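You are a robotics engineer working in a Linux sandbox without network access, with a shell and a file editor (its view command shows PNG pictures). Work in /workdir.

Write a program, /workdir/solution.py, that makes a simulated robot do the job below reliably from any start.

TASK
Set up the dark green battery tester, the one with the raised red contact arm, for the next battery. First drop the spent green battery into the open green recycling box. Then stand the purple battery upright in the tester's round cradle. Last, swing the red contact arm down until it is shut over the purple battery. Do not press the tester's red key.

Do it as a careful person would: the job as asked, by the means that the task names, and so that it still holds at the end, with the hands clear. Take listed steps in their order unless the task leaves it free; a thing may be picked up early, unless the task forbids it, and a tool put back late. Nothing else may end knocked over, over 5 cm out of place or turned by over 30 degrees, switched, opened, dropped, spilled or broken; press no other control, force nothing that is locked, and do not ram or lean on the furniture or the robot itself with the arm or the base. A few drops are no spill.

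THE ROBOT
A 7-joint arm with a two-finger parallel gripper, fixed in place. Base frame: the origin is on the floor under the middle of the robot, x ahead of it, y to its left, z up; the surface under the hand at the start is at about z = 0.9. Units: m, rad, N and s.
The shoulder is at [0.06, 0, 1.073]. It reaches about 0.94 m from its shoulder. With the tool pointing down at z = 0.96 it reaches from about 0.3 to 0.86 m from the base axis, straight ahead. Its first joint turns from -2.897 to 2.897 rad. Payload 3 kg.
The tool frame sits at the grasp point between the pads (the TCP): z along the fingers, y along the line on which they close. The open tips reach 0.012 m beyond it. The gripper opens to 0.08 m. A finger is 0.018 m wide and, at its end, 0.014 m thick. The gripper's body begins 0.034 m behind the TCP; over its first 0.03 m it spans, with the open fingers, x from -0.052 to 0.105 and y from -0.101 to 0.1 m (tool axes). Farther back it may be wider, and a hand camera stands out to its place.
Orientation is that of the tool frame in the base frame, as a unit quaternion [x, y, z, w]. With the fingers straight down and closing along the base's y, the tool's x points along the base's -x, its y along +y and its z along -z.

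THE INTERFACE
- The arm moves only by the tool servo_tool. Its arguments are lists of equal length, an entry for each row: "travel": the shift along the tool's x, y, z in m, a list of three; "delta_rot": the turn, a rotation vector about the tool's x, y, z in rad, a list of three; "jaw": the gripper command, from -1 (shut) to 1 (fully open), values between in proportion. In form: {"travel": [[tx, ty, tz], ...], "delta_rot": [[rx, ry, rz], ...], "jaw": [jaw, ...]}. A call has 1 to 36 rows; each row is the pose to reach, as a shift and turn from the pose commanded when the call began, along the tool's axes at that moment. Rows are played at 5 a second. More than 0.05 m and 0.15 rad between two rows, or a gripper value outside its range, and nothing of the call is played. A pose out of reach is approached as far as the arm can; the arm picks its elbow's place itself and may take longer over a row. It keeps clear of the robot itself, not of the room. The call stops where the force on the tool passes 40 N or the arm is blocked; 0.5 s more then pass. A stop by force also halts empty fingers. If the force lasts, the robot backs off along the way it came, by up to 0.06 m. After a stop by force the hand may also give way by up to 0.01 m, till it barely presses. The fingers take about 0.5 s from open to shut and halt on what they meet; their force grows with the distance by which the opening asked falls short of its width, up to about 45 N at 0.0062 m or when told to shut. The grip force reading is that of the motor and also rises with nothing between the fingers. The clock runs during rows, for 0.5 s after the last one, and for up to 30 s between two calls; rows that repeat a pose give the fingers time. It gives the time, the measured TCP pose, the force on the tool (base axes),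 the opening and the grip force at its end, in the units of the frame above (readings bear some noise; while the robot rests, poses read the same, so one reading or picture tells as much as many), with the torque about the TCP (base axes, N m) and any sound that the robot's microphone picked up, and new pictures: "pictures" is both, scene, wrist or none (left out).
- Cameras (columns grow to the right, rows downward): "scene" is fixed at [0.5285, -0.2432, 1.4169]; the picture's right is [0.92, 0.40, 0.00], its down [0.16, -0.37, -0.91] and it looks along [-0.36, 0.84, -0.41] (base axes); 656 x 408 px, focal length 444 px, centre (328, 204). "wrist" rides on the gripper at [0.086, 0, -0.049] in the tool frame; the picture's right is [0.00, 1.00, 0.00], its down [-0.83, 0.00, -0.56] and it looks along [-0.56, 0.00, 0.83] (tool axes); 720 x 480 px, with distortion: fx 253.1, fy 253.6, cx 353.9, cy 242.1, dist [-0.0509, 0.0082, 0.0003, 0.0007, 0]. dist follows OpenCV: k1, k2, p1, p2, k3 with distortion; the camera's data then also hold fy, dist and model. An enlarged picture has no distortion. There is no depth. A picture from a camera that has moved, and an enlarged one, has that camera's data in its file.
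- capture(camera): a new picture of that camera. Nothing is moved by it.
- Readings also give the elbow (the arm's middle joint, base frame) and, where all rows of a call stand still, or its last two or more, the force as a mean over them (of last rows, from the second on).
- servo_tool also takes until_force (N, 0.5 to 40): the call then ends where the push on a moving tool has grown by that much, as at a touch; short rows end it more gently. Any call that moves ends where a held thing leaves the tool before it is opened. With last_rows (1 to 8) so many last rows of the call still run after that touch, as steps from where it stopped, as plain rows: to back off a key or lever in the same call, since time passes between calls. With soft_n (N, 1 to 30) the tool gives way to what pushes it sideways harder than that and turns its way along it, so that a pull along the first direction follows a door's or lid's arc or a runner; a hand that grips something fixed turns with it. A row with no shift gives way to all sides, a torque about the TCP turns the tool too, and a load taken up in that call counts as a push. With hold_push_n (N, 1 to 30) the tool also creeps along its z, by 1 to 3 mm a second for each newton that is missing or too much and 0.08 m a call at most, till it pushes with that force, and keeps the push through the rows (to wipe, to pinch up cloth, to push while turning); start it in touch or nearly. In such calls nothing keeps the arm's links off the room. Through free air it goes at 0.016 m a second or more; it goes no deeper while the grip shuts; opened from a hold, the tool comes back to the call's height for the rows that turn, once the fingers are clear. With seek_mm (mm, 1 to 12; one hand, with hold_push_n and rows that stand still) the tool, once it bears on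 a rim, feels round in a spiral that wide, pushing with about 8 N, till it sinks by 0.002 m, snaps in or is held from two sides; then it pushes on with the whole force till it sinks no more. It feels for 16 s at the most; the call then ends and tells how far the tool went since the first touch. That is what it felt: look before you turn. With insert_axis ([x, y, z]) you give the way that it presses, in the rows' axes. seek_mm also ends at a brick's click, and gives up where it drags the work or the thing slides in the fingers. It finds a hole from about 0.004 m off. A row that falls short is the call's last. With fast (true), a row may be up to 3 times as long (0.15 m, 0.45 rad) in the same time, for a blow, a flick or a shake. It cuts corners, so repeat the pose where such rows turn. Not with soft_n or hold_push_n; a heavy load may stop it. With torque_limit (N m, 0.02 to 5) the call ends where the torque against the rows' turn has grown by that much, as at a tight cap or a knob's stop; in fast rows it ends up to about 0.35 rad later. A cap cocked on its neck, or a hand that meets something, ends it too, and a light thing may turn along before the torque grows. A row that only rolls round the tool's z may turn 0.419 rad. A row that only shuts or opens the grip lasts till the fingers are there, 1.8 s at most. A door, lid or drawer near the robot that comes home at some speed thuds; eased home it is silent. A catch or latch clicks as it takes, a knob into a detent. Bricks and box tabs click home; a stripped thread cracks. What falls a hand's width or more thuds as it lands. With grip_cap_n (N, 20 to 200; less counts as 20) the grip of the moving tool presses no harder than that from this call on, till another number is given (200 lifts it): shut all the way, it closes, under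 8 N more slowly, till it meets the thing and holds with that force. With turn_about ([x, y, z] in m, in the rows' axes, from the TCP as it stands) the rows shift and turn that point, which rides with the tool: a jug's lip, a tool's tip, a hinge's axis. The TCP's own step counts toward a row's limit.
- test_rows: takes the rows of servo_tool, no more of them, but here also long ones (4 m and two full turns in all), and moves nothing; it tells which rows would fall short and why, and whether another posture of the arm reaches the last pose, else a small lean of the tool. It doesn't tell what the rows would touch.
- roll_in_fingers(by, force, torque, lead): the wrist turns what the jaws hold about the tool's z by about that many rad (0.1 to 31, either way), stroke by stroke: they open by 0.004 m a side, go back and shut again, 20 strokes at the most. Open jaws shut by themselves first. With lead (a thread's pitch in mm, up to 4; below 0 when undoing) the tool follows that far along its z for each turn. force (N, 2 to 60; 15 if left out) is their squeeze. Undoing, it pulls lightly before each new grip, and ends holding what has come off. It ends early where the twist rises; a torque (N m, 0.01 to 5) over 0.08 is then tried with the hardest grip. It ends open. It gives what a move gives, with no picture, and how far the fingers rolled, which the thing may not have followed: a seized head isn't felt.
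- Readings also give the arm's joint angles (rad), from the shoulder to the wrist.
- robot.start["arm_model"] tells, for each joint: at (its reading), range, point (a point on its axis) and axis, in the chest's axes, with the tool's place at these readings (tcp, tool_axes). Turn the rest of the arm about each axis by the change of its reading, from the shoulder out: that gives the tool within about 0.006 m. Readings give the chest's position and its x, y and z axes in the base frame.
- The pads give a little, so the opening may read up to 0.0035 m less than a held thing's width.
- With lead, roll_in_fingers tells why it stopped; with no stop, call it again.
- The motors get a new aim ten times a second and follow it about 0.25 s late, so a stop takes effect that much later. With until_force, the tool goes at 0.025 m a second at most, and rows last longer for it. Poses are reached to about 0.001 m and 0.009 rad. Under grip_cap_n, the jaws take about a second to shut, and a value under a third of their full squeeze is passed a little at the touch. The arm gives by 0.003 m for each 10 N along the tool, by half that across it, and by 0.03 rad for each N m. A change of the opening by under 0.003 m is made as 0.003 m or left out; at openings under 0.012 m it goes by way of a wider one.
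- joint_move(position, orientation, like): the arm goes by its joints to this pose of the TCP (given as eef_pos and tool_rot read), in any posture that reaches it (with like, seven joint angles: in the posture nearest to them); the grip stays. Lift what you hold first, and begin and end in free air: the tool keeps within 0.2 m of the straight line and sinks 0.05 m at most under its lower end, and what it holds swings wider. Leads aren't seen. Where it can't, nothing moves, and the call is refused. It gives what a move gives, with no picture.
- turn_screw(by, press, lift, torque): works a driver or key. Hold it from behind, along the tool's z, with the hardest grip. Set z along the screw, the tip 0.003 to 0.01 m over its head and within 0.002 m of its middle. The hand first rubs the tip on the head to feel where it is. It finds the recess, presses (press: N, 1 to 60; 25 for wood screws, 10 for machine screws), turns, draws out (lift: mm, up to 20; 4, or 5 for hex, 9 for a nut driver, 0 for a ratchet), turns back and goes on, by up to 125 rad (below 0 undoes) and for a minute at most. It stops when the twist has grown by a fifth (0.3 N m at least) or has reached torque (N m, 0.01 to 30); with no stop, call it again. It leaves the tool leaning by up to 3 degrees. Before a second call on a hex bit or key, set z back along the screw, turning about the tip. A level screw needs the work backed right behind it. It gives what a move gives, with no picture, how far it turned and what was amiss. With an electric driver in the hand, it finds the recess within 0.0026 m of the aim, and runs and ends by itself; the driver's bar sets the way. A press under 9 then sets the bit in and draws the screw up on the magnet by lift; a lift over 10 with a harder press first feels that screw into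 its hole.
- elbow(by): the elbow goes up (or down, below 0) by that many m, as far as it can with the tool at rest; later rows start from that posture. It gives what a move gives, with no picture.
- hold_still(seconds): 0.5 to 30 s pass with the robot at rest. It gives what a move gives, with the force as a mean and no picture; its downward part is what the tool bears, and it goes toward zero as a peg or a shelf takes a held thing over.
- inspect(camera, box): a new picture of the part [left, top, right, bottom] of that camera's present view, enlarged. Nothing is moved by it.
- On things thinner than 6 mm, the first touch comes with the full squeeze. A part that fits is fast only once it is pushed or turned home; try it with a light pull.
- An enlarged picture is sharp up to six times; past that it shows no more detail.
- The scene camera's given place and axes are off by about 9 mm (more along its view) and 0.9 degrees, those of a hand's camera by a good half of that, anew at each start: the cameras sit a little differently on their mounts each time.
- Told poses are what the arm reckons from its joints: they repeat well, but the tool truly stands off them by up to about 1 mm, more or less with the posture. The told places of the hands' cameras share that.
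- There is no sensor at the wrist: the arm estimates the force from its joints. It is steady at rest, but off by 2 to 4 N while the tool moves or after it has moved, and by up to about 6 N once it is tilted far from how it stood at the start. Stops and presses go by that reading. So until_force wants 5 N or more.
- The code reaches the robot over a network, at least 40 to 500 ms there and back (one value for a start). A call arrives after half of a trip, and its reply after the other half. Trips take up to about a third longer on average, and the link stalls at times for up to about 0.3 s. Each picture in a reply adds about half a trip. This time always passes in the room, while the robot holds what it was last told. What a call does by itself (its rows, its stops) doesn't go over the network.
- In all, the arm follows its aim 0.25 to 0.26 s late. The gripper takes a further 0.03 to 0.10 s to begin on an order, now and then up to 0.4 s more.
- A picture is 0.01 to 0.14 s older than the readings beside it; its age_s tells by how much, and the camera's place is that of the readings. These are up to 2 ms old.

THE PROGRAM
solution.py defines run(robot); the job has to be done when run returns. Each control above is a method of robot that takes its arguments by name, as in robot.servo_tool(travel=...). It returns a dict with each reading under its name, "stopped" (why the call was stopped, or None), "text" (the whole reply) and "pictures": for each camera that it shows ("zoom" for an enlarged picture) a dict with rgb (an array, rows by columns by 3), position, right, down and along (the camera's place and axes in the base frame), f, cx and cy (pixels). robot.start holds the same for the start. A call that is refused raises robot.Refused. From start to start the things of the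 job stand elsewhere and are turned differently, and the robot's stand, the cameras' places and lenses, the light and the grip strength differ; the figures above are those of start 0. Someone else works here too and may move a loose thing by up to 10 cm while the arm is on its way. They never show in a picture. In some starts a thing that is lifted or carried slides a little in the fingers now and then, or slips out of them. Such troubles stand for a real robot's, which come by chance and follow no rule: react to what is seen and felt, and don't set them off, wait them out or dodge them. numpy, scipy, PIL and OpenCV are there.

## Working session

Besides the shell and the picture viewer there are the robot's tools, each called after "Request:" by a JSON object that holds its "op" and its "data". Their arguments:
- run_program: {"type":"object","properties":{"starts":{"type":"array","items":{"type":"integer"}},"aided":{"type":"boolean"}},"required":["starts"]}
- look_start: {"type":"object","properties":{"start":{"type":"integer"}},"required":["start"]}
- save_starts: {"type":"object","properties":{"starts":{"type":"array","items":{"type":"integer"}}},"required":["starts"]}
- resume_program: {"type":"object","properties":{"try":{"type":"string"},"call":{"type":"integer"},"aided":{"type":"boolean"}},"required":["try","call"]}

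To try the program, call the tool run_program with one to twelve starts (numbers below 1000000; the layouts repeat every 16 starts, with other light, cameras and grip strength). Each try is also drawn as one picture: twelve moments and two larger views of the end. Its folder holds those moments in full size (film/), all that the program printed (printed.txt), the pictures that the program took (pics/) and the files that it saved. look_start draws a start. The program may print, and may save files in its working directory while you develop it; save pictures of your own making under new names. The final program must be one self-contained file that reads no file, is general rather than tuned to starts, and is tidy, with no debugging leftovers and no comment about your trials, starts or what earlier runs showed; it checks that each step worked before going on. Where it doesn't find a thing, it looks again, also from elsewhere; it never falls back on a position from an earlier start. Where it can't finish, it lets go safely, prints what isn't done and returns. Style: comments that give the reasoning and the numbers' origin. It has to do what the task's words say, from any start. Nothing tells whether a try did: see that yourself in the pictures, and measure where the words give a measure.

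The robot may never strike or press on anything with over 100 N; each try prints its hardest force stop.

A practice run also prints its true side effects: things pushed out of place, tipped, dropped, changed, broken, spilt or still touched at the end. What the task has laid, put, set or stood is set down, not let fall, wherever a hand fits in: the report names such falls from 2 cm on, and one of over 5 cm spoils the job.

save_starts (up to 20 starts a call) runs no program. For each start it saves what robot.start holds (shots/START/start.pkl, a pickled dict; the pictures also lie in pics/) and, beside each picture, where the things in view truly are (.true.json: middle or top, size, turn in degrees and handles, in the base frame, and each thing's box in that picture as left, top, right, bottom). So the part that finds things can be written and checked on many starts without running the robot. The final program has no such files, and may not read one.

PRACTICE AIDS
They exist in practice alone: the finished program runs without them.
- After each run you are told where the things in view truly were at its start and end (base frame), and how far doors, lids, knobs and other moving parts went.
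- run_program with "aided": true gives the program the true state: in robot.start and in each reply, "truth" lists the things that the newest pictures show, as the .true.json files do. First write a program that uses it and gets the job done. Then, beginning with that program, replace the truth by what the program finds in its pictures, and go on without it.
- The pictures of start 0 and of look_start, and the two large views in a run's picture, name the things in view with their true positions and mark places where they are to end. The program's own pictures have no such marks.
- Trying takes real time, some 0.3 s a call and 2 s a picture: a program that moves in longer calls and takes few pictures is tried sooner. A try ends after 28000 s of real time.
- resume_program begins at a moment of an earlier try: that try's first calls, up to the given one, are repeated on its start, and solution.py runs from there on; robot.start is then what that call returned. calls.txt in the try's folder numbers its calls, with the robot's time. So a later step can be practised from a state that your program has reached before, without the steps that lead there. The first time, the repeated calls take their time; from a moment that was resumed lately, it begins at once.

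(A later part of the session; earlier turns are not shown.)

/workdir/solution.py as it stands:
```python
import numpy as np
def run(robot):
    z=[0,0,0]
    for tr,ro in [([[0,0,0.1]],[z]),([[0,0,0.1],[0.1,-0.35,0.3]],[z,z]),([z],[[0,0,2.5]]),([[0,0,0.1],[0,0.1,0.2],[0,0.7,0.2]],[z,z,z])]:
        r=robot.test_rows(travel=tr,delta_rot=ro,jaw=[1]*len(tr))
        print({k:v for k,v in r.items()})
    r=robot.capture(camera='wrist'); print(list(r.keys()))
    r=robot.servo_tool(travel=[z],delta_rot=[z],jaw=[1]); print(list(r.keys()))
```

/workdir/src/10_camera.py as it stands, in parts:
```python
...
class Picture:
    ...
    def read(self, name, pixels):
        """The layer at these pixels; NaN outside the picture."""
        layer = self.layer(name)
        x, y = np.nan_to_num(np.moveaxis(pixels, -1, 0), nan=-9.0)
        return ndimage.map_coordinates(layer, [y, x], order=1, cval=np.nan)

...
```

```bash
cd /workdir && cat src/00_head.py src/10_camera.py src/20_tester.py
```

```text
"""Change the battery in the dark green tester."""

import cv2
import numpy as np
from scipy import ndimage
from scipy.optimize import least_squares
from scipy.spatial.transform import Rotation

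COLOURS = {
    "red": (342, 373, 0.45, 30),
    "dark green": (115, 205, 0.18, 6),
    "box green": (78, 122, 0.40, 6),
    "label green": (116, 150, 0.56, 30),
    "purple": (245, 305, 0.32, 20),
    "yellow": (32, 60, 0.74, 35),
}
UP = np.array([0.0, 0.0, 1.0])


# ---------------------------------------------------------------- cameras and colours

def spin(angle):
    """Rotation about the vertical."""
    c, s = np.cos(angle), np.sin(angle)
    return np.array([[c, -s, 0.0], [s, c, 0.0], [0.0, 0.0, 1.0]])


def unit(vectors):
    return vectors / (np.linalg.norm(vectors, axis=-1, keepdims=True) + 1e-12)


def wrapped(angle):
    return (angle + np.pi) % (2 * np.pi) - np.pi


def grid(*axes):
    """All combinations of the given coordinates, one to a row."""
    return np.stack(np.meshgrid(*axes, indexing="ij"), -1).reshape(-1, len(axes)).astype(float)


class Picture:
    """One picture, with its colour masks and edge channels worked out on demand."""

    def __init__(self, data):
        self.data = data
        self.rgb = cv2.GaussianBlur(data["rgb"].astype(np.float32), (0, 0), 0.7)
        self.layers = {}

    def layer(self, name):
        if name not in self.layers:
            self.layers[name] = self.work_out(name).astype(np.float32)
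        return self.layers[name]

    def work_out(self, name):
        red, green, blue = np.moveaxis(self.rgb, -1, 0)
        if name == "brightness":
            return self.rgb.mean(-1)
        if name == "purple edge":
            return blue + np.minimum(red, blue) - 2 * green
        if name == "yellow edge":
            return green - 2 * blue
        hue, saturation, value = np.moveaxis(cv2.cvtColor(self.rgb, cv2.COLOR_RGB2HSV), -1, 0)
        low, high, least_saturation, least_value = COLOURS[name]
        return ((hue - low) % 360 <= high - low) & (saturation >= least_saturation) & (value >= least_value)

    def read(self, name, pixels):
        """The layer at these pixels; NaN outside the picture."""
        layer = self.layer(name)
        x, y = np.nan_to_num(np.moveaxis(pixels, -1, 0), nan=-9.0)
        return ndimage.map_coordinates(layer, [y, x], order=1, cval=np.nan)

    def blobs(self, name, least_area):
        """The pixels (column, row) of each patch of a colour, largest first."""
        labels, count = ndimage.label(self.layer(name))
        sizes = np.bincount(labels.ravel())[1:]
        order = [k for k in np.argsort(-sizes)[:40] if sizes[k] >= least_area]
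        return [np.argwhere(labels == k + 1)[:, ::-1].astype(float) for k in order]


class View:
    """A picture with its camera placed in a frame (x, y, heading in the base frame).

    mount corrects the camera's told place: a shift and a turn in its own axes.
    """

    def __init__(self, picture, frame=(0.0, 0.0, 0.0), mount=np.zeros(6)):
        data = picture.data
        self.picture = picture
        told = np.column_stack([data["right"], data["down"], data["along"]])
        back = spin(-frame[2])
        self.place = back @ (data["position"] + told @ mount[:3] - [frame[0], frame[1], 0.0])
        self.axes = back @ told @ Rotation.from_rotvec(mount[3:]).as_matrix()
        self.focal = np.array([data["f"], data.get("fy", data["f"])])
        self.centre = np.array([data["cx"], data["cy"]])
        self.distortion = np.asarray(data.get("dist", np.zeros(5)), float)

    def project(self, points):
        local = (points - self.place) @ self.axes
        depth = np.where(local[..., 2] > 0.01, local[..., 2], np.nan)
        x, y = local[..., 0] / depth, local[..., 1] / depth
        k1, k2, p1, p2, k3 = self.distortion
        r2 = x * x + y * y
        radial = 1 + r2 * (k1 + r2 * (k2 + r2 * k3))
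        bent = np.stack([x * radial + 2 * p1 * x * y + p2 * (r2 + 2 * x * x),
                         y * radial + p1 * (r2 + 2 * y * y) + 2 * p2 * x * y], -1)
        return self.centre + self.focal * bent

    def on_level(self, pixels, height):
        """Where the rays through these pixels meet the level plane at that height."""
        flat = (np.reshape(pixels, (-1, 1, 2)) - self.centre) / self.focal
        flat = cv2.undistortPoints(flat, np.eye(3), self.distortion)[:, 0]
        rays = np.column_stack([flat, np.ones(len(flat))]) @ self.axes.T
        fall = np.where(rays[:, 2] < -0.02, rays[:, 2], np.nan)
        return self.place + rays * ((height - self.place[2]) / fall)[:, None]

    def shows(self, name, points):
        return self.picture.read(name, self.project(points))

    def share(self, name, points, unseen=0.5):
        """The share of the points (last but one axis) that show a colour."""
        return np.nan_to_num(self.shows(name, points), nan=unseen).mean(-1)


def placed(points, poses):
    """Model points put at each of the poses (x, y, heading)."""
    x, y, heading = np.atleast_2d(poses).T[:, :, None]
    c, s = np.cos(heading), np.sin(heading)
    return np.stack([x + c * points[:, 0] - s * points[:, 1],
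                     y + s * points[:, 0] + c * points[:, 1],
                     0 * x + points[:, 2]], -1)


def climb(score, pose, steps, rounds=4):
    """Grid search round a pose, with the steps halved in each round."""
    offsets = grid(*[[0, -1, 1, -2, 2]] * len(pose)) * steps
    for k in range(rounds):
        poses = pose + offsets / 2 ** k
        scores = score(poses)
        # A flat top is common with colour masks: take its middle.
        pose = poses[scores >= scores.max() - 0.003].mean(0)
    return pose, float(score(pose[None])[0])


def find_edges(view, channel, points, tangents, inwards, reach):
    """Look across each model edge, up to reach (m), for the steepest rise of a channel.

    Returns which points found an edge, the edges' pixels and their normals.
    """
    pixels = view.project(points)
    along = unit(view.project(points + 1e-4 * tangents) - pixels)
    normals = along[:, ::-1] * [1, -1]
    normals *= np.sign(np.sum(normals * (view.project(points + 1e-4 * inwards) - pixels), 1))[:, None]
    span = max(2.0, reach * view.focal[0] / np.median(np.linalg.norm(points - view.place, axis=1)))
    steps = np.arange(-np.ceil(span) - 1, np.ceil(span) + 1.1, 0.5)
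    lines = pixels[:, None] + steps[:, None] * normals[:, None]
    profiles = np.mean([view.picture.read(channel, lines + k * along[:, None]) for k in (-1, 0, 1)], 0)
    slopes = np.nan_to_num(ndimage.gaussian_filter1d(profiles, 1.2, axis=1, order=1, mode="nearest"))
    best = 1 + np.argmax((slopes * (1 - 0.4 * (steps / steps[-1]) ** 2))[:, 1:-1], 1)
    before, peak, after = (slopes[np.arange(len(best)), best + k] for k in (-1, 0, 1))
    offsets = steps[best] + 0.25 * np.clip((before - after) / np.minimum(before - 2 * peak + after, -1e-6), -2, 2)
    found = (peak > max(0.5, 0.3 * np.percentile(peak, 75))) & (np.abs(offsets) < span)
    return found, (pixels + offsets[:, None] * normals)[found], normals[found]


def misses(view, points, pixels, normals):
    """How far (px) the projected model points lie from the edges found for them."""
    return np.nan_to_num(np.sum((view.project(points) - pixels) * normals, 1), nan=30.0)


def solve(residuals, start, spread):
    """Robust least squares; residuals in pixels, spread is each unknown's prior uncertainty."""
    start, spread = np.asarray(start, float), np.asarray(spread, float)

    def with_prior(scaled):
        # The Cauchy loss is applied by hand so that the prior stays quadratic.
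        r = residuals(start + scaled * spread)
        return np.concatenate([np.sign(r) * np.sqrt(np.log1p(r * r)), scaled])

    return start + spread * least_squares(with_prior, np.zeros(len(start)), max_nfev=40).x


# ---------------------------------------------------------------- finding the tester

COUNTER, DECK, KEY_TOP = 0.9, 0.935, 0.946
KEY = np.array([-0.028, -0.080])
PANEL = (0.0069, 0.0329, -0.110, -0.050)
PANEL_TOP = 0.9353
WINDOWS = [(0.0219, 0.0287, -0.1039, -0.0895), (0.0219, 0.0287, -0.0704, -0.0560)]
PIVOT = np.array([0.043, 0.0, 1.004])
RAISED = np.radians(105)

def arm_point(angle, radius):
    """A point on the contact arm's middle line; angle 0 is level, over the cradle."""
    return PIVOT + np.multiply.outer(radius, [-np.cos(angle), 0.0, np.sin(angle)])


def tester_score(view, poses):
    """How well the tester's colours fit at each pose (x, y, heading of its back), 0 to 1."""
    def share(name, points, unseen=0.5):
        return view.share(name, placed(points, poses), unseen)

    key = grid(KEY[0] + np.array([-0.008, 0.008]), KEY[1] + np.linspace(-0.012, 0.012, 4), [KEY_TOP])
    deck = np.vstack([grid([-0.048, -0.02, 0.0, 0.02, 0.048], [-0.04], [DECK]),
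                      grid([-0.05, -0.002, 0.048], [-0.06, -0.085, -0.11], [DECK]),
                      grid([-0.07], [-0.11, -0.07, -0.03, 0.0, 0.025], [COUNTER + 0.004]),
                      grid([-0.05, -0.03], [0.028], [DECK])])
    around = np.vstack([grid([-0.09], np.linspace(-0.13, 0.05, 6), [COUNTER]),
                        grid([-0.07, -0.03, 0.01], [-0.148, 0.066], [COUNTER])])
    arm = arm_point(RAISED, np.linspace(0.015, 0.085, 8))
    panel = grid([0.012, 0.017], np.linspace(-0.106, -0.054, 5), [DECK])
    light = [np.nan_to_num(view.shows("brightness", placed(p, poses)), nan=40.0) for p in (panel, deck)]
    pale = (light[0] > 1.4 * np.median(light[1], axis=1, keepdims=True) + 3).mean(1)
    return (2 * share("red", key, 0.0) + 3 * share("dark green", deck) + 2 * (1 - share("dark green", around))
            + 1.5 * share("red", arm) + 1.5 * pale) / 10


def spot_tester(view):
    """The best tester pose in a picture and its score; every key-sized red patch is tried."""
    best = (None, 0.0)
    headings = np.radians(np.arange(0, 360, 6))
    for blob in view.picture.blobs("red", 8):
        points = view.on_level(blob, KEY_TOP)[:, :2]
        key = points.mean(0)
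        if not (np.linalg.norm(key - view.place[:2]) < 2.5 and 0.004 < points.std(0).max() < 0.04):
            continue
        poses = np.array([[*(key - spin(h)[:2, :2] @ KEY), h] for h in headings])
        scores = tester_score(view, poses)
        if scores.max() > 0.5:
            found = climb(lambda p: tester_score(view, p), poses[np.argmax(scores)], [0.005, 0.005, 0.05])
            best = max(best, found, key=lambda f: f[1])
    return best


def rectangle_edges(bounds, height, spacing, brighter_inside):
    """Points, tangents and directions towards the bright side on a level rectangle."""
    u0, u1, v0, v1 = bounds
    corners = np.array([[u0, v0, height], [u1, v0, height], [u1, v1, height], [u0, v1, height]])
    rows = []
    for a, b in zip(corners, np.roll(corners, -1, 0)):
        tangent = unit(b - a)
        inward = np.cross(UP, tangent) * (1 if brighter_inside else -1)
        count = max(2, round(np.linalg.norm(b - a) / spacing))
        rows += [(point, tangent, inward) for point in np.linspace(a + 0.002 * tangent, b - 0.002 * tangent, count)]
    return np.array(rows)


def trace_panel(picture, frame, mount):
    """Edges of the tester's pale panel in a close picture, or None.

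    The panel is printed flat, so its outline is the same from every side and in every light.
    """
    frame, score = climb(lambda p: tester_score(View(picture, mount=mount), p), frame, [0.005, 0.005, 0.02])
    if score < 0.7:
        return None
    outline = rectangle_edges(PANEL, PANEL_TOP, 0.003, True)
    windows = [rectangle_edges(window, PANEL_TOP, 0.003, False) for window in WINDOWS]
    rise = np.zeros(3)
    for reach in (0.006, 0.003, 0.002, 0.0012):
        # The small windows could be mistaken for the outline until the fit is close.
        points, tangents, inwards = np.concatenate([outline] + windows * (reach < 0.003)).transpose(1, 0, 2)
        found, pixels, normals = find_edges(View(picture, frame, mount), "brightness",
                                            points + rise, tangents, inwards, reach)
        # The height is left free, as the camera's told place may be off along its view.
        fit = solve(lambda x: misses(View(picture, x[:3], mount), points[found] + x[3] * UP, pixels, normals),
                    [*frame, rise[2]], [0.01, 0.01, 0.1, 0.01])
        frame, rise = fit[:3], fit[3] * UP
    error = misses(View(picture, frame, mount), points[found] + rise, pixels, normals)
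    if np.sum(np.abs(error) < 1.0) < 0.6 * len(points):
        return None
    return picture, points[found], pixels, normals


def calibrate(traces, frame):
    """The tester's pose and the hand camera's mount error that explain all traces together."""
    def residuals(frame, mount, traces):
        return np.concatenate([misses(View(picture, frame, mount), *edges) for picture, *edges in traces])

    # Priors: the mount is off by some 5 mm and half a degree (robot's data sheet).
    fit = solve(lambda x: residuals(x[:3], x[3:], traces), [*frame, 0, 0, 0, 0, 0, 0],
                [0.05, 0.05, 0.2] + [0.005] * 3 + [0.009] * 3)
    frame, mount = fit[:3], fit[3:]
    error = np.median(np.abs(residuals(frame, mount, traces)))
    # The arm's own error (up to 1 mm) depends on its posture, so the last view, taken in
    # the posture of the work at the cradle, has the last word on the place.
    place = solve(lambda x: residuals([*x, frame[2]], mount, traces[-1:]), frame[:2], [0.002, 0.002])
    return np.array([*place, frame[2]]), mount, error
```

```bash
cd /workdir && cat src/30_things.py; cat build.sh; cat lib0.py
```

```text
# ---------------------------------------------------------------- finding the other things

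RADIUS, LENGTH = 0.0165, 0.060
LABEL_RADIUS = 0.0168
LABEL_TOP, LABEL_FOOT = 0.0252, -0.0280
LABELS = {"purple": [("purple", -0.007, LABEL_TOP), ("yellow", -0.018, LABEL_FOOT)],
          "green": [("label green", -0.004, LABEL_TOP), ("label green", -0.020, LABEL_FOOT)]}
BOX_HALF = np.array([0.065, 0.055, 0.065])
PADDLE_HALF = np.array([0.010, 0.012, 0.005])
PADDLE_RADIUS = 0.080


def outline_score(view, colour, points, inwards, margins, counts=1.0):
    """The share of an outline that has the colour just inside it and not just outside."""
    hits = 0.0
    for margin in margins:
        inside = np.nan_to_num(view.shows(colour, points + margin * inwards), nan=0.3)
        outside = np.nan_to_num(view.shows(colour, points - margin * inwards), nan=0.0)
        hits = hits + inside * (1 - outside) / len(margins)
    counts = counts * np.ones_like(hits)
    return np.sum(hits * counts, -1) / np.sum(counts, -1)


def block_score(view, colour, middles, axes, half, margins):
    """outline_score for the silhouettes of blocks (axes: one matrix of columns for each)."""
    eyes = np.einsum("nij,ni->nj", axes, view.place - middles)
    points, inwards, counts = [], [], []
    for along in range(3):
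        a, b = (along + 1) % 3, (along + 2) % 3
        for sign_a, sign_b, part in grid([-1, 1], [-1, 1], np.linspace(-0.8, 0.8, 7)):
            corner = np.roll([0.0, sign_a, sign_b], along)
            points.append(np.roll([part, sign_a, sign_b], along) * half)
            inwards.append(-unit(corner))
            # An edge is on the silhouette where just one of its two faces is seen.
            counts.append((sign_a * eyes[:, a] > half[a]) != (sign_b * eyes[:, b] > half[b]))
    points, inwards = (np.einsum("nij,mj->nmi", axes, np.array(x)) for x in (points, inwards))
    return outline_score(view, colour, middles[:, None] + points, inwards, margins, np.array(counts).T + 1e-9)


def box_score(view, poses):
    middles = np.column_stack([poses[:, :2], np.full(len(poses), COUNTER + BOX_HALF[2])])
    axes = np.array([spin(heading) for heading in poses[:, 2]])
    return block_score(view, "box green", middles, axes, BOX_HALF, (0.004, 0.009, 0.018))


def spot_box(view):
    """The recycling box's pose (u, v, heading) and its score."""
    best = (None, 0.0)
    for blob in view.picture.blobs("box green", 400)[:3]:
        middle = view.on_level(blob.mean(0), COUNTER + 1.3 * BOX_HALF[2])[0, :2]
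        if not np.linalg.norm(middle - view.place[:2]) < 1.5:
            continue
        shifts = np.arange(-0.075, 0.076, 0.015)
        poses = grid(middle[0] + shifts, middle[1] + shifts, np.radians(np.arange(0, 180, 15)))
        for k in np.argsort(-box_score(view, poses))[:3]:
            found = climb(lambda p: box_score(view, p), poses[k], [0.005, 0.005, 0.09], 3)
            best = max(best, found, key=lambda f: f[1])
    return best


def arm_angle(views):
    """The contact arm's angle, from where its paddle shows, and the score of that fit."""
    angles = np.radians(np.arange(-5, 112, 0.5))
    middles = np.array([arm_point(angle, PADDLE_RADIUS) for angle in angles])
    axes = Rotation.from_rotvec(np.outer(angles, [0, 1, 0])).as_matrix()
    scores = np.mean([block_score(view, "red", middles, axes, PADDLE_HALF, (0.001, 0.002, 0.004))
                      for view in views], 0)
    return angles[np.argmax(scores)], scores.max()


class Battery:
    """A battery's middle and its axis, which points to the plus pole."""

    def __init__(self, middle, axis=UP):
        self.middle, self.axis = np.array(middle, float), unit(np.array(axis, float))

    @property
    def foot(self):
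        return self.middle - self.axis * LENGTH / 2

    @property
    def tilt(self):
        return np.arccos(np.clip(self.axis[2], -1, 1))

    def near(self, other, distance):
        return np.linalg.norm(self.middle - other.middle) < distance and abs(self.axis @ other.axis) > 0.98


def band_outline(eye, middles, axes, inner, end):
    """The outline of a label's band on each battery: two straight sides and the arc at its end.

    Returns points, tangents and inward directions, each of shape (batteries, points, 3).
    """
    middles, axes = middles[:, None], axes[:, None]
    offset = eye - middles
    offset = offset - np.sum(offset * axes, -1, keepdims=True) * axes
    front, side = unit(offset), unit(np.cross(axes, offset))
    graze = np.arccos(np.minimum(LABEL_RADIUS / (np.linalg.norm(offset, axis=-1, keepdims=True) + 1e-9), 1.0))
    heights = np.arange(inner, 0.93 * end, 0.002 * np.sign(end))
    ones, across = np.ones(len(heights)), np.linspace(-0.75, 0.75, 14)
    turn = np.concatenate([-ones, ones, across])[:, None] * graze
    height = np.concatenate([heights, heights, end + 0 * across])[:, None]
    outward = np.cos(turn) * front + np.sin(turn) * side
    return (middles + height * axes + LABEL_RADIUS * outward,
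            np.where(height == end, np.cross(axes, outward), axes),
            np.where(height == end, -np.sign(end) * axes, -outward))


def battery_score(view, kind, middles, axes, weights=(0.65, 0.35)):
    """How well the two ends of the label show; weights are those of the top and the foot."""
    score = 0.0
    for weight, (colour, inner, end) in zip(weights, LABELS[kind]):
        points, _, inwards = band_outline(view.place, middles, axes, inner, end)
        score = score + weight * outline_score(view, colour, points, inwards, (0.002, 0.0045))
    return score


def resting(poses, level, lying):
    """Middles and axes of batteries that stand at (u, v) or lie at (u, v, heading) on a level."""
    ones = np.ones(len(poses))
    if not lying:
        return np.column_stack([poses[:, :2], ones * (level + LENGTH / 2)]), np.outer(ones, UP)
    return (np.column_stack([poses[:, :2], ones * (level + RADIUS)]),
            np.column_stack([np.cos(poses[:, 2]), np.sin(poses[:, 2]), 0 * ones]))


def over_deck(point):
    return -0.06 < point[0] < 0.06 and -0.12 < point[1] < 0.04


def spot_battery(view, kind):
    """The best fitting battery of a colour, standing or lying on counter or tester, and its score."""
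    best = (None, 0.0)
    for blob in view.picture.blobs(LABELS[kind][0][0], 25)[:8]:
        for level, lying in [(level, lying) for level in (COUNTER, DECK) for lying in (False, True)]:
            middle = view.on_level(blob.mean(0), level + (RADIUS if lying else 0.036))[0]
            size = np.sqrt(len(blob)) * np.linalg.norm(middle - view.place) / view.focal[0]
            if not (np.linalg.norm(middle[:2]) < 0.8 and 0.008 < size < 0.06):
                continue

            def score(poses):
                return battery_score(view, kind, *resting(poses, level, lying))

            shifts = np.arange(-0.024, 0.025, 0.006)
            headings = [np.radians(np.arange(0, 360, 20))] * lying
            poses = grid(middle[0] + shifts, middle[1] + shifts, *headings)
            pose, fit = climb(score, poses[np.argmax(score(poses))], [0.002, 0.002] + [0.12] * lying, 3)
            if over_deck(pose) == (level == DECK) and fit > best[1]:
                best = Battery(*(x[0] for x in resting(pose[None], level, lying))), fit
    return best


def refine_purple(view, battery, shift, slide, tilt):
    """Fit the purple battery's label to the picture's edges; returns it with its score.

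    shift (across its axis), slide (along it) and tilt say how far it may be from the guess.
    """
    first = unit(np.cross(battery.axis, view.place - battery.middle))
    axes = np.column_stack([first, np.cross(battery.axis, first), battery.axis])

    def posed(x):
        return Battery(battery.middle + axes @ x[:3], axes @ [x[3], x[4], 1.0])

    def outlines(x):
        guess = posed(x)
        return [[part[0] for part in band_outline(view.place, guess.middle[None], guess.axis[None], inner, end)]
                for _, inner, end in LABELS["purple"]]

    def residuals(x):
        return np.concatenate([misses(view, outline[0][found], pixels, normals)
                               for outline, (found, pixels, normals) in zip(outlines(x), edges)])

    fit = np.zeros(5)
    for reach in (0.005, 0.003, 0.0015):
        edges = [find_edges(view, channel, *outline, reach)
                 for channel, outline in zip(("purple edge", "yellow edge"), outlines(fit))]
        fit = solve(residuals, np.zeros(5), [shift, shift, slide, tilt, tilt])
    result = posed(fit)
    return result, float(battery_score(view, "purple", result.middle[None], result.axis[None])[0])
#!/bin/bash
# build.sh [dev]: assemble solution.py from src; "dev" appends the recording wrapper
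cd /workdir; cat src/*.py > core.py; cp core.py solution.py
[ "$1" = dev ] && cat devtail.py >> solution.py
python3 -m py_compile solution.py
import numpy as np, cv2, pickle
from scipy.spatial.transform import Rotation as Rot
UP=np.array([0,0,1.])
def tool_frame(heading,lean=0.0):
    f=np.array([np.cos(heading),np.sin(heading),0]); l=np.cross(UP,f)
    z=-UP*np.cos(lean)+f*np.sin(lean)
    return np.column_stack([np.cross(l,z),l,z])
class Arm:
    def __init__(s,robot):
        s.r=robot; s.last=robot.start; s.jaw=1.0; s.log=[]
    @property
    def p(s): return np.array(s.last['eef_pos'])
    @property
    def R(s): return Rot.from_quat(s.last['tool_rot']).as_matrix()
    def go(s,way,jaw=None,step=0.035,turn=0.12,**kw):
        if jaw is not None: s.jaw=jaw
        p0,R0=s.p,s.R; rows=[]
        for p,R in way:
            R=R0 if R is None else R; p=np.array(p)
            rv=Rot.from_matrix(R0.T@R).as_rotvec()
            n=int(max(1,np.ceil(np.linalg.norm(p-p0)/step),np.ceil(np.linalg.norm(rv)/turn)))
            for k in range(1,n+1): rows.append((p0+(p-p0)*k/n,R0@Rot.from_rotvec(rv*k/n).as_matrix()))
            p0,R0=p,R
        while rows:
            part,rows=rows[:36],rows[36:]
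            p0,R0=s.p,s.R
            s.last=s.r.servo_tool(travel=[(R0.T@(p-p0)).tolist() for p,R in part],delta_rot=[Rot.from_matrix(R0.T@R).as_rotvec().tolist() for p,R in part],jaw=[s.jaw]*len(part),**kw)
            print('GO',np.round(part[-1][0],4),[s.last[k] for k in ('clock','eef_pos','wrist_force','width','grip_force','stopped')],[l for l in s.last['text'].split('\n') if l.split(':')[0] not in ('clock','eef_pos','tool_rot','wrist_force','ft_torque','width','grip_force','joint angles','elbow','chest position','chest axes') and not l.startswith('joints allow')])
            if s.last['stopped']: break
        return s.last
    def cap(s,cam,box=None):
        r=s.r.capture(camera=cam) if box is None else s.r.inspect(camera=cam,box=[int(b) for b in box])
        pic=list(r['pictures'].values())[0]
        s.log.append(dict(pic=pic,p=s.p,R=s.R,cam=cam,box=box,truth=r.get('truth')))
        return pic
    def save(s): pickle.dump(s.log,open('log.pkl','wb'))
def proj(pic,P):
    d=np.asarray(P)-pic['position']; z=d@pic['along']
    x=d@pic['right']/z; y=d@pic['down']/z
    if 'dist' in pic:
        k1,k2,p1,p2,k3=pic['dist']; r2=x*x+y*y; g=1+k1*r2+k2*r2*r2
        x,y=x*g+2*p1*x*y+p2*(r2+2*x*x),y*g+p1*(r2+2*y*y)+2*p2*x*y
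    return np.stack([pic['cx']+pic['f']*x,pic['cy']+pic.get('fy',pic['f'])*y],-1)
def truth_things(robot):
    t=robot.start['truth']
    return t
```

```bash
cd /workdir && python3 - <<'E'
t=open('runs/007_start0/printed.txt').read().split('\n')
for l in t:
    i=l.find("'truth'")
    print(l[:i] if i>0 else l[:600])
E
cat aided1.py; cat runs/007_start0/calls.txt | cut -c1-200; python3 - <<'E'
import pickle
s=pickle.load(open('/workdir/shots/0/start.pkl','rb'))
print(s.keys()); print(s['arm_model']); print(s['text'])
E
```

```text
{'stopped': None, 'text': 'every row is in reach', 'every row is in reach': '', 
{'stopped': None, 'text': 'would fall short: row 2 (row 2: joint 4 at its end (1 is at the shoulder); short by 0.115 m and 0.0 rad; no clear posture reaches the last pose from here)', 'would fall short': 'row 2 (row 2: joint 4 at its end (1 is at the shoulder); short by 0.115 m and 0.0 rad; no clear posture reaches the last pose from here)', 
{'stopped': None, 'text': "would fall short: row 1 (row 1: the arm would meet the robot's body; short by 0.0 m and 1.484 rad; another posture of the arm reaches the last pose)", 'would fall short': "row 1 (row 1: the arm would meet the robot's body; short by 0.0 m and 1.484 rad; another posture of the arm reaches the last pose)", 
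{'stopped': None, 'text': 'would fall short: row 3 (row 3: the arm is stretched; short by 0.381 m and 0.0 rad; no clear posture reaches the last pose from here)', 'would fall short': 'row 3 (row 3: the arm is stretched; short by 0.381 m and 0.0 rad; no clear posture reaches the last pose from here)', 
['stopped', 'text', 'taken', 
['stopped', 'text', 'clock', 'eef_pos', 'tool_rot', 'wrist_force', 'mean force', 'ft_torque', 'width', 'grip_force', 'joint angles', 'elbow', "joints allow a turn about the tool's z of", 'chest position', 'chest axes', 

def run(robot):
    a=Arm(robot)
    try: job(a,robot)
    finally: a.save()
def job(a,robot):
    T=robot.start['truth']
    cr=[t for t in T if t['name']=='battery cradle'][0]
    h=np.radians(cr['yaw']+90); c=np.array(cr['top'])*[1,1,0]
    u=np.array([np.cos(h),np.sin(h),0]); v=np.cross(UP,u)
    W=lambda a_,b,z:c+u*a_+v*b+UP*z
    B=lambda p:np.array([(np.array(p)-c)@u,(np.array(p)-c)@v,p[2]])
    def snap(tag,cam='wrist'):
        a.cap(cam); a.log[-1].update(tag=tag,frame=(c,h),width=a.last['width']); T=a.log[-1]['truth']
        print('SNAP',tag,[(t['name'][-7:],np.round(B(t['centre']),4).tolist(),t.get('tilt',t.get('now'))) for t in T if t['name'] in('battery','battery recycling box','battery tester contact arm')])
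        return T
    LEAN=0.35; G=tool_frame(h,LEAN)
    p=B(a.p); a.go([(W(p[0],min(p[1],0.0),p[2]),None),(W(-0.15,-0.08,1.22),tool_frame(h))])
    T=snap('over')
    a.go([(W(-0.05,-0.09,1.13),tool_frame(h+0.7))]); snap('calA')
    a.go([(W(-0.05,0.0,1.13),tool_frame(h-0.7))]); snap('calB')
    a.go([(W(-0.07,-0.03,1.08),G)]); T=snap('calC')
    box=[t for t in T if t['name']=='battery recycling box'][0]
    g=W(0,0,0.981)
    a.go([(g-0.05*G[:,2],G)]); snap('calD')
    a.go([(g,G)],step=0.015); snap('at_green')
    a.go([(g,G)],jaw=-1); snap('grip_green')
    a.go([(g+UP*0.035,G)],step=0.01); snap('lift_green')
    b=B(box['centre'])
    D=tool_frame(h,0.2)
    a.go([(W(-0.03,0,1.06),G),(W(-0.03,-0.07,1.11),D),(W(0.06,min(b[1],-0.07),1.11),D)]); T=snap('near_box')
    b=B([t for t in T if t['name']=='battery recycling box'][0]['centre'])
    a.go([(W(b[0]-0.01,min(b[1],-0.07),1.11),D),(W(b[0]-0.01,b[1],1.11),D)]); snap('over_box'); snap('over_box','scene')
    if b[1]<-0.13: a.go([(W(b[0]-0.01,b[1],1.04),D)]); snap('in_box')
    a.go([(a.p,D)],jaw=1); snap('dropped')
    a.go([(W(b[0]-0.01,b[1],1.11),D)]); snap('dropped2')
    a.go([(W(-0.05,min(b[1],0),1.12),D),(W(-0.17,-0.17,1.17),tool_frame(h))]); T=snap('search')
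    def purple(T):
        bs=[t for t in T if t['name']=='battery' and B(t['centre'])[0]<0.03]
        return np.array(bs[0]['centre']) if bs else None
    pp=purple(T)
    if pp is None: pp=purple(robot.start['truth'])
    rad=np.arctan2(pp[1],pp[0]-0.06); r=np.hypot(pp[1],pp[0]-0.06)
    hp=h
    if r<0.4: hp=rad-0.9
    if B(pp)[0]>-0.15 and B(pp)[1]<-0.16: hp=h-0.9
    P=tool_frame(hp,LEAN)
    for k in range(3):
        g=np.array([pp[0],pp[1],0.946])
        a.go([(g-0.05*P[:,2]+UP*0.1*(k==0),P),(g-0.05*P[:,2]+UP*0.02,P)]); T=snap('pre_purple')
        p2=purple(T)
        if np.linalg.norm(p2-pp)<0.003: break
        pp=p2
    a.go([(g-0.05*P[:,2],P),(g,P)],step=0.015); snap('at_purple')
    a.go([(g,P)],jaw=-1); snap('grip_purple')
    a.go([(g+UP*0.03,P)],step=0.01); snap('lift_purple')
    a.go([(g+UP*0.14,P),(W(-0.05,0,1.07),G),(W(0,0,1.012),G)]); snap('over_cradle'); snap('over_cradle','scene')
    a.go([(W(0,0,0.977),G)],step=0.004,until_force=7); snap('seated')
    a.go([(a.p,G)],jaw=1); snap('released')
    a.go([(a.p-0.05*G[:,2],G)],step=0.02); snap('loaded')
    V=tool_frame(h,0.15)
    def pad(phi,r=0.08):
        phi=np.radians(phi)
        return W(0.043-r*np.cos(phi),0,1.004+r*np.sin(phi))
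    a.go([(W(-0.01,0,1.09),V),(W(0.03,0,1.10),V)]); snap('arm_up')
    a.go([(pad(105),V)],jaw=0.2); snap('at_arm')
    a.go([(pad(105),V)],jaw=-1,grip_cap_n=20); snap('pinch'); 
    for lo,hi in [(100,60),(55,10)]:
        a.go([(pad(f),V) for f in range(lo,hi-1,-5)]); snap('swing%d'%hi)
    a.go([(pad(f),V) for f in range(8,-5,-2)],until_force=8); snap('pressed')
    a.go([(a.p,V)],jaw=0.2); snap('let_go')
    a.go([(a.p+UP*0.04,V),(W(-0.07,-0.03,1.08),G)],jaw=1); snap('end')
    a.go([(W(-0.03,-0.03,1.06),tool_frame(h+0.9,0.2))]); snap('end2')
1 0.1 s test_rows
2 0.2 s test_rows
3 0.3 s test_rows
4 0.4 s test_rows
5 0.5 s capture
6 1.4 s servo_tool
dict_keys(['stopped', 'text', 'clock', 'eef_pos', 'tool_rot', 'wrist_force', 'ft_torque', 'width', 'grip_force', 'joint angles', 'elbow', 'chest position', 'chest axes', 'pictures', 'arm_model'])
{'at': [1.29172, -0.27838, 0.03264, 1.88565, 0.0089, 1.5338, 1.32279], 'range': [[-2.86234, 2.86234], [-1.72788, 1.72788], [-2.86234, 2.86234], [0.10472, 3.03687], [-2.86234, 2.86234], [-0.57596, 3.12414], [-3.64774, 2.07694]], 'point': [[0.06, 0.0, 0.0], [0.06, 0.0, 0.0], [0.0361, -0.0835, 0.3038], [0.0553, -0.0065, 0.3265], [0.1496, 0.3686, 0.3949], [0.1496, 0.3686, 0.3949], [0.1712, 0.454, 0.2879]], 'axis': [[0.0, 0.0, 1.0], [-0.9613, 0.2755, 0.0], [-0.0757, -0.2641, 0.9615], [-0.9694, 0.2451, -0.009], [0.2453, 0.9688, -0.0366], [-0.9694, 0.2455, -0.0001], [0.0002, 0.0004, -1.0]], 'slides': [False, False, False, False, False, False, False], 'tcp': [0.1712, 0.454, 0.1879], 'tool_axes': [[-1.0, 0.0, -0.0002], [0.0, 1.0, 0.0004], [0.0002, 0.0004, -1.0]]}
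clock: 0.0
eef_pos: [0.171, 0.4542, 1.2609]
tool_rot: [0.0, 1.0, 0.0, 0.0]
wrist_force: [0.0, 0.0, 0.0]
ft_torque: [0.0, 0.0, 0.0]
width: 0.08
grip_force: 0.0
joint angles: [1.292, -0.278, 0.033, 1.885, 0.009, 1.534, 1.323]
elbow: [0.055, -0.0067, 1.399]
chest position: [-0.0, -0.0002, 1.073]
chest axes: [[1.0, 0.0, 0.0], [0.0, 1.0, 0.0], [0.0, 0.0, 1.0]]
```

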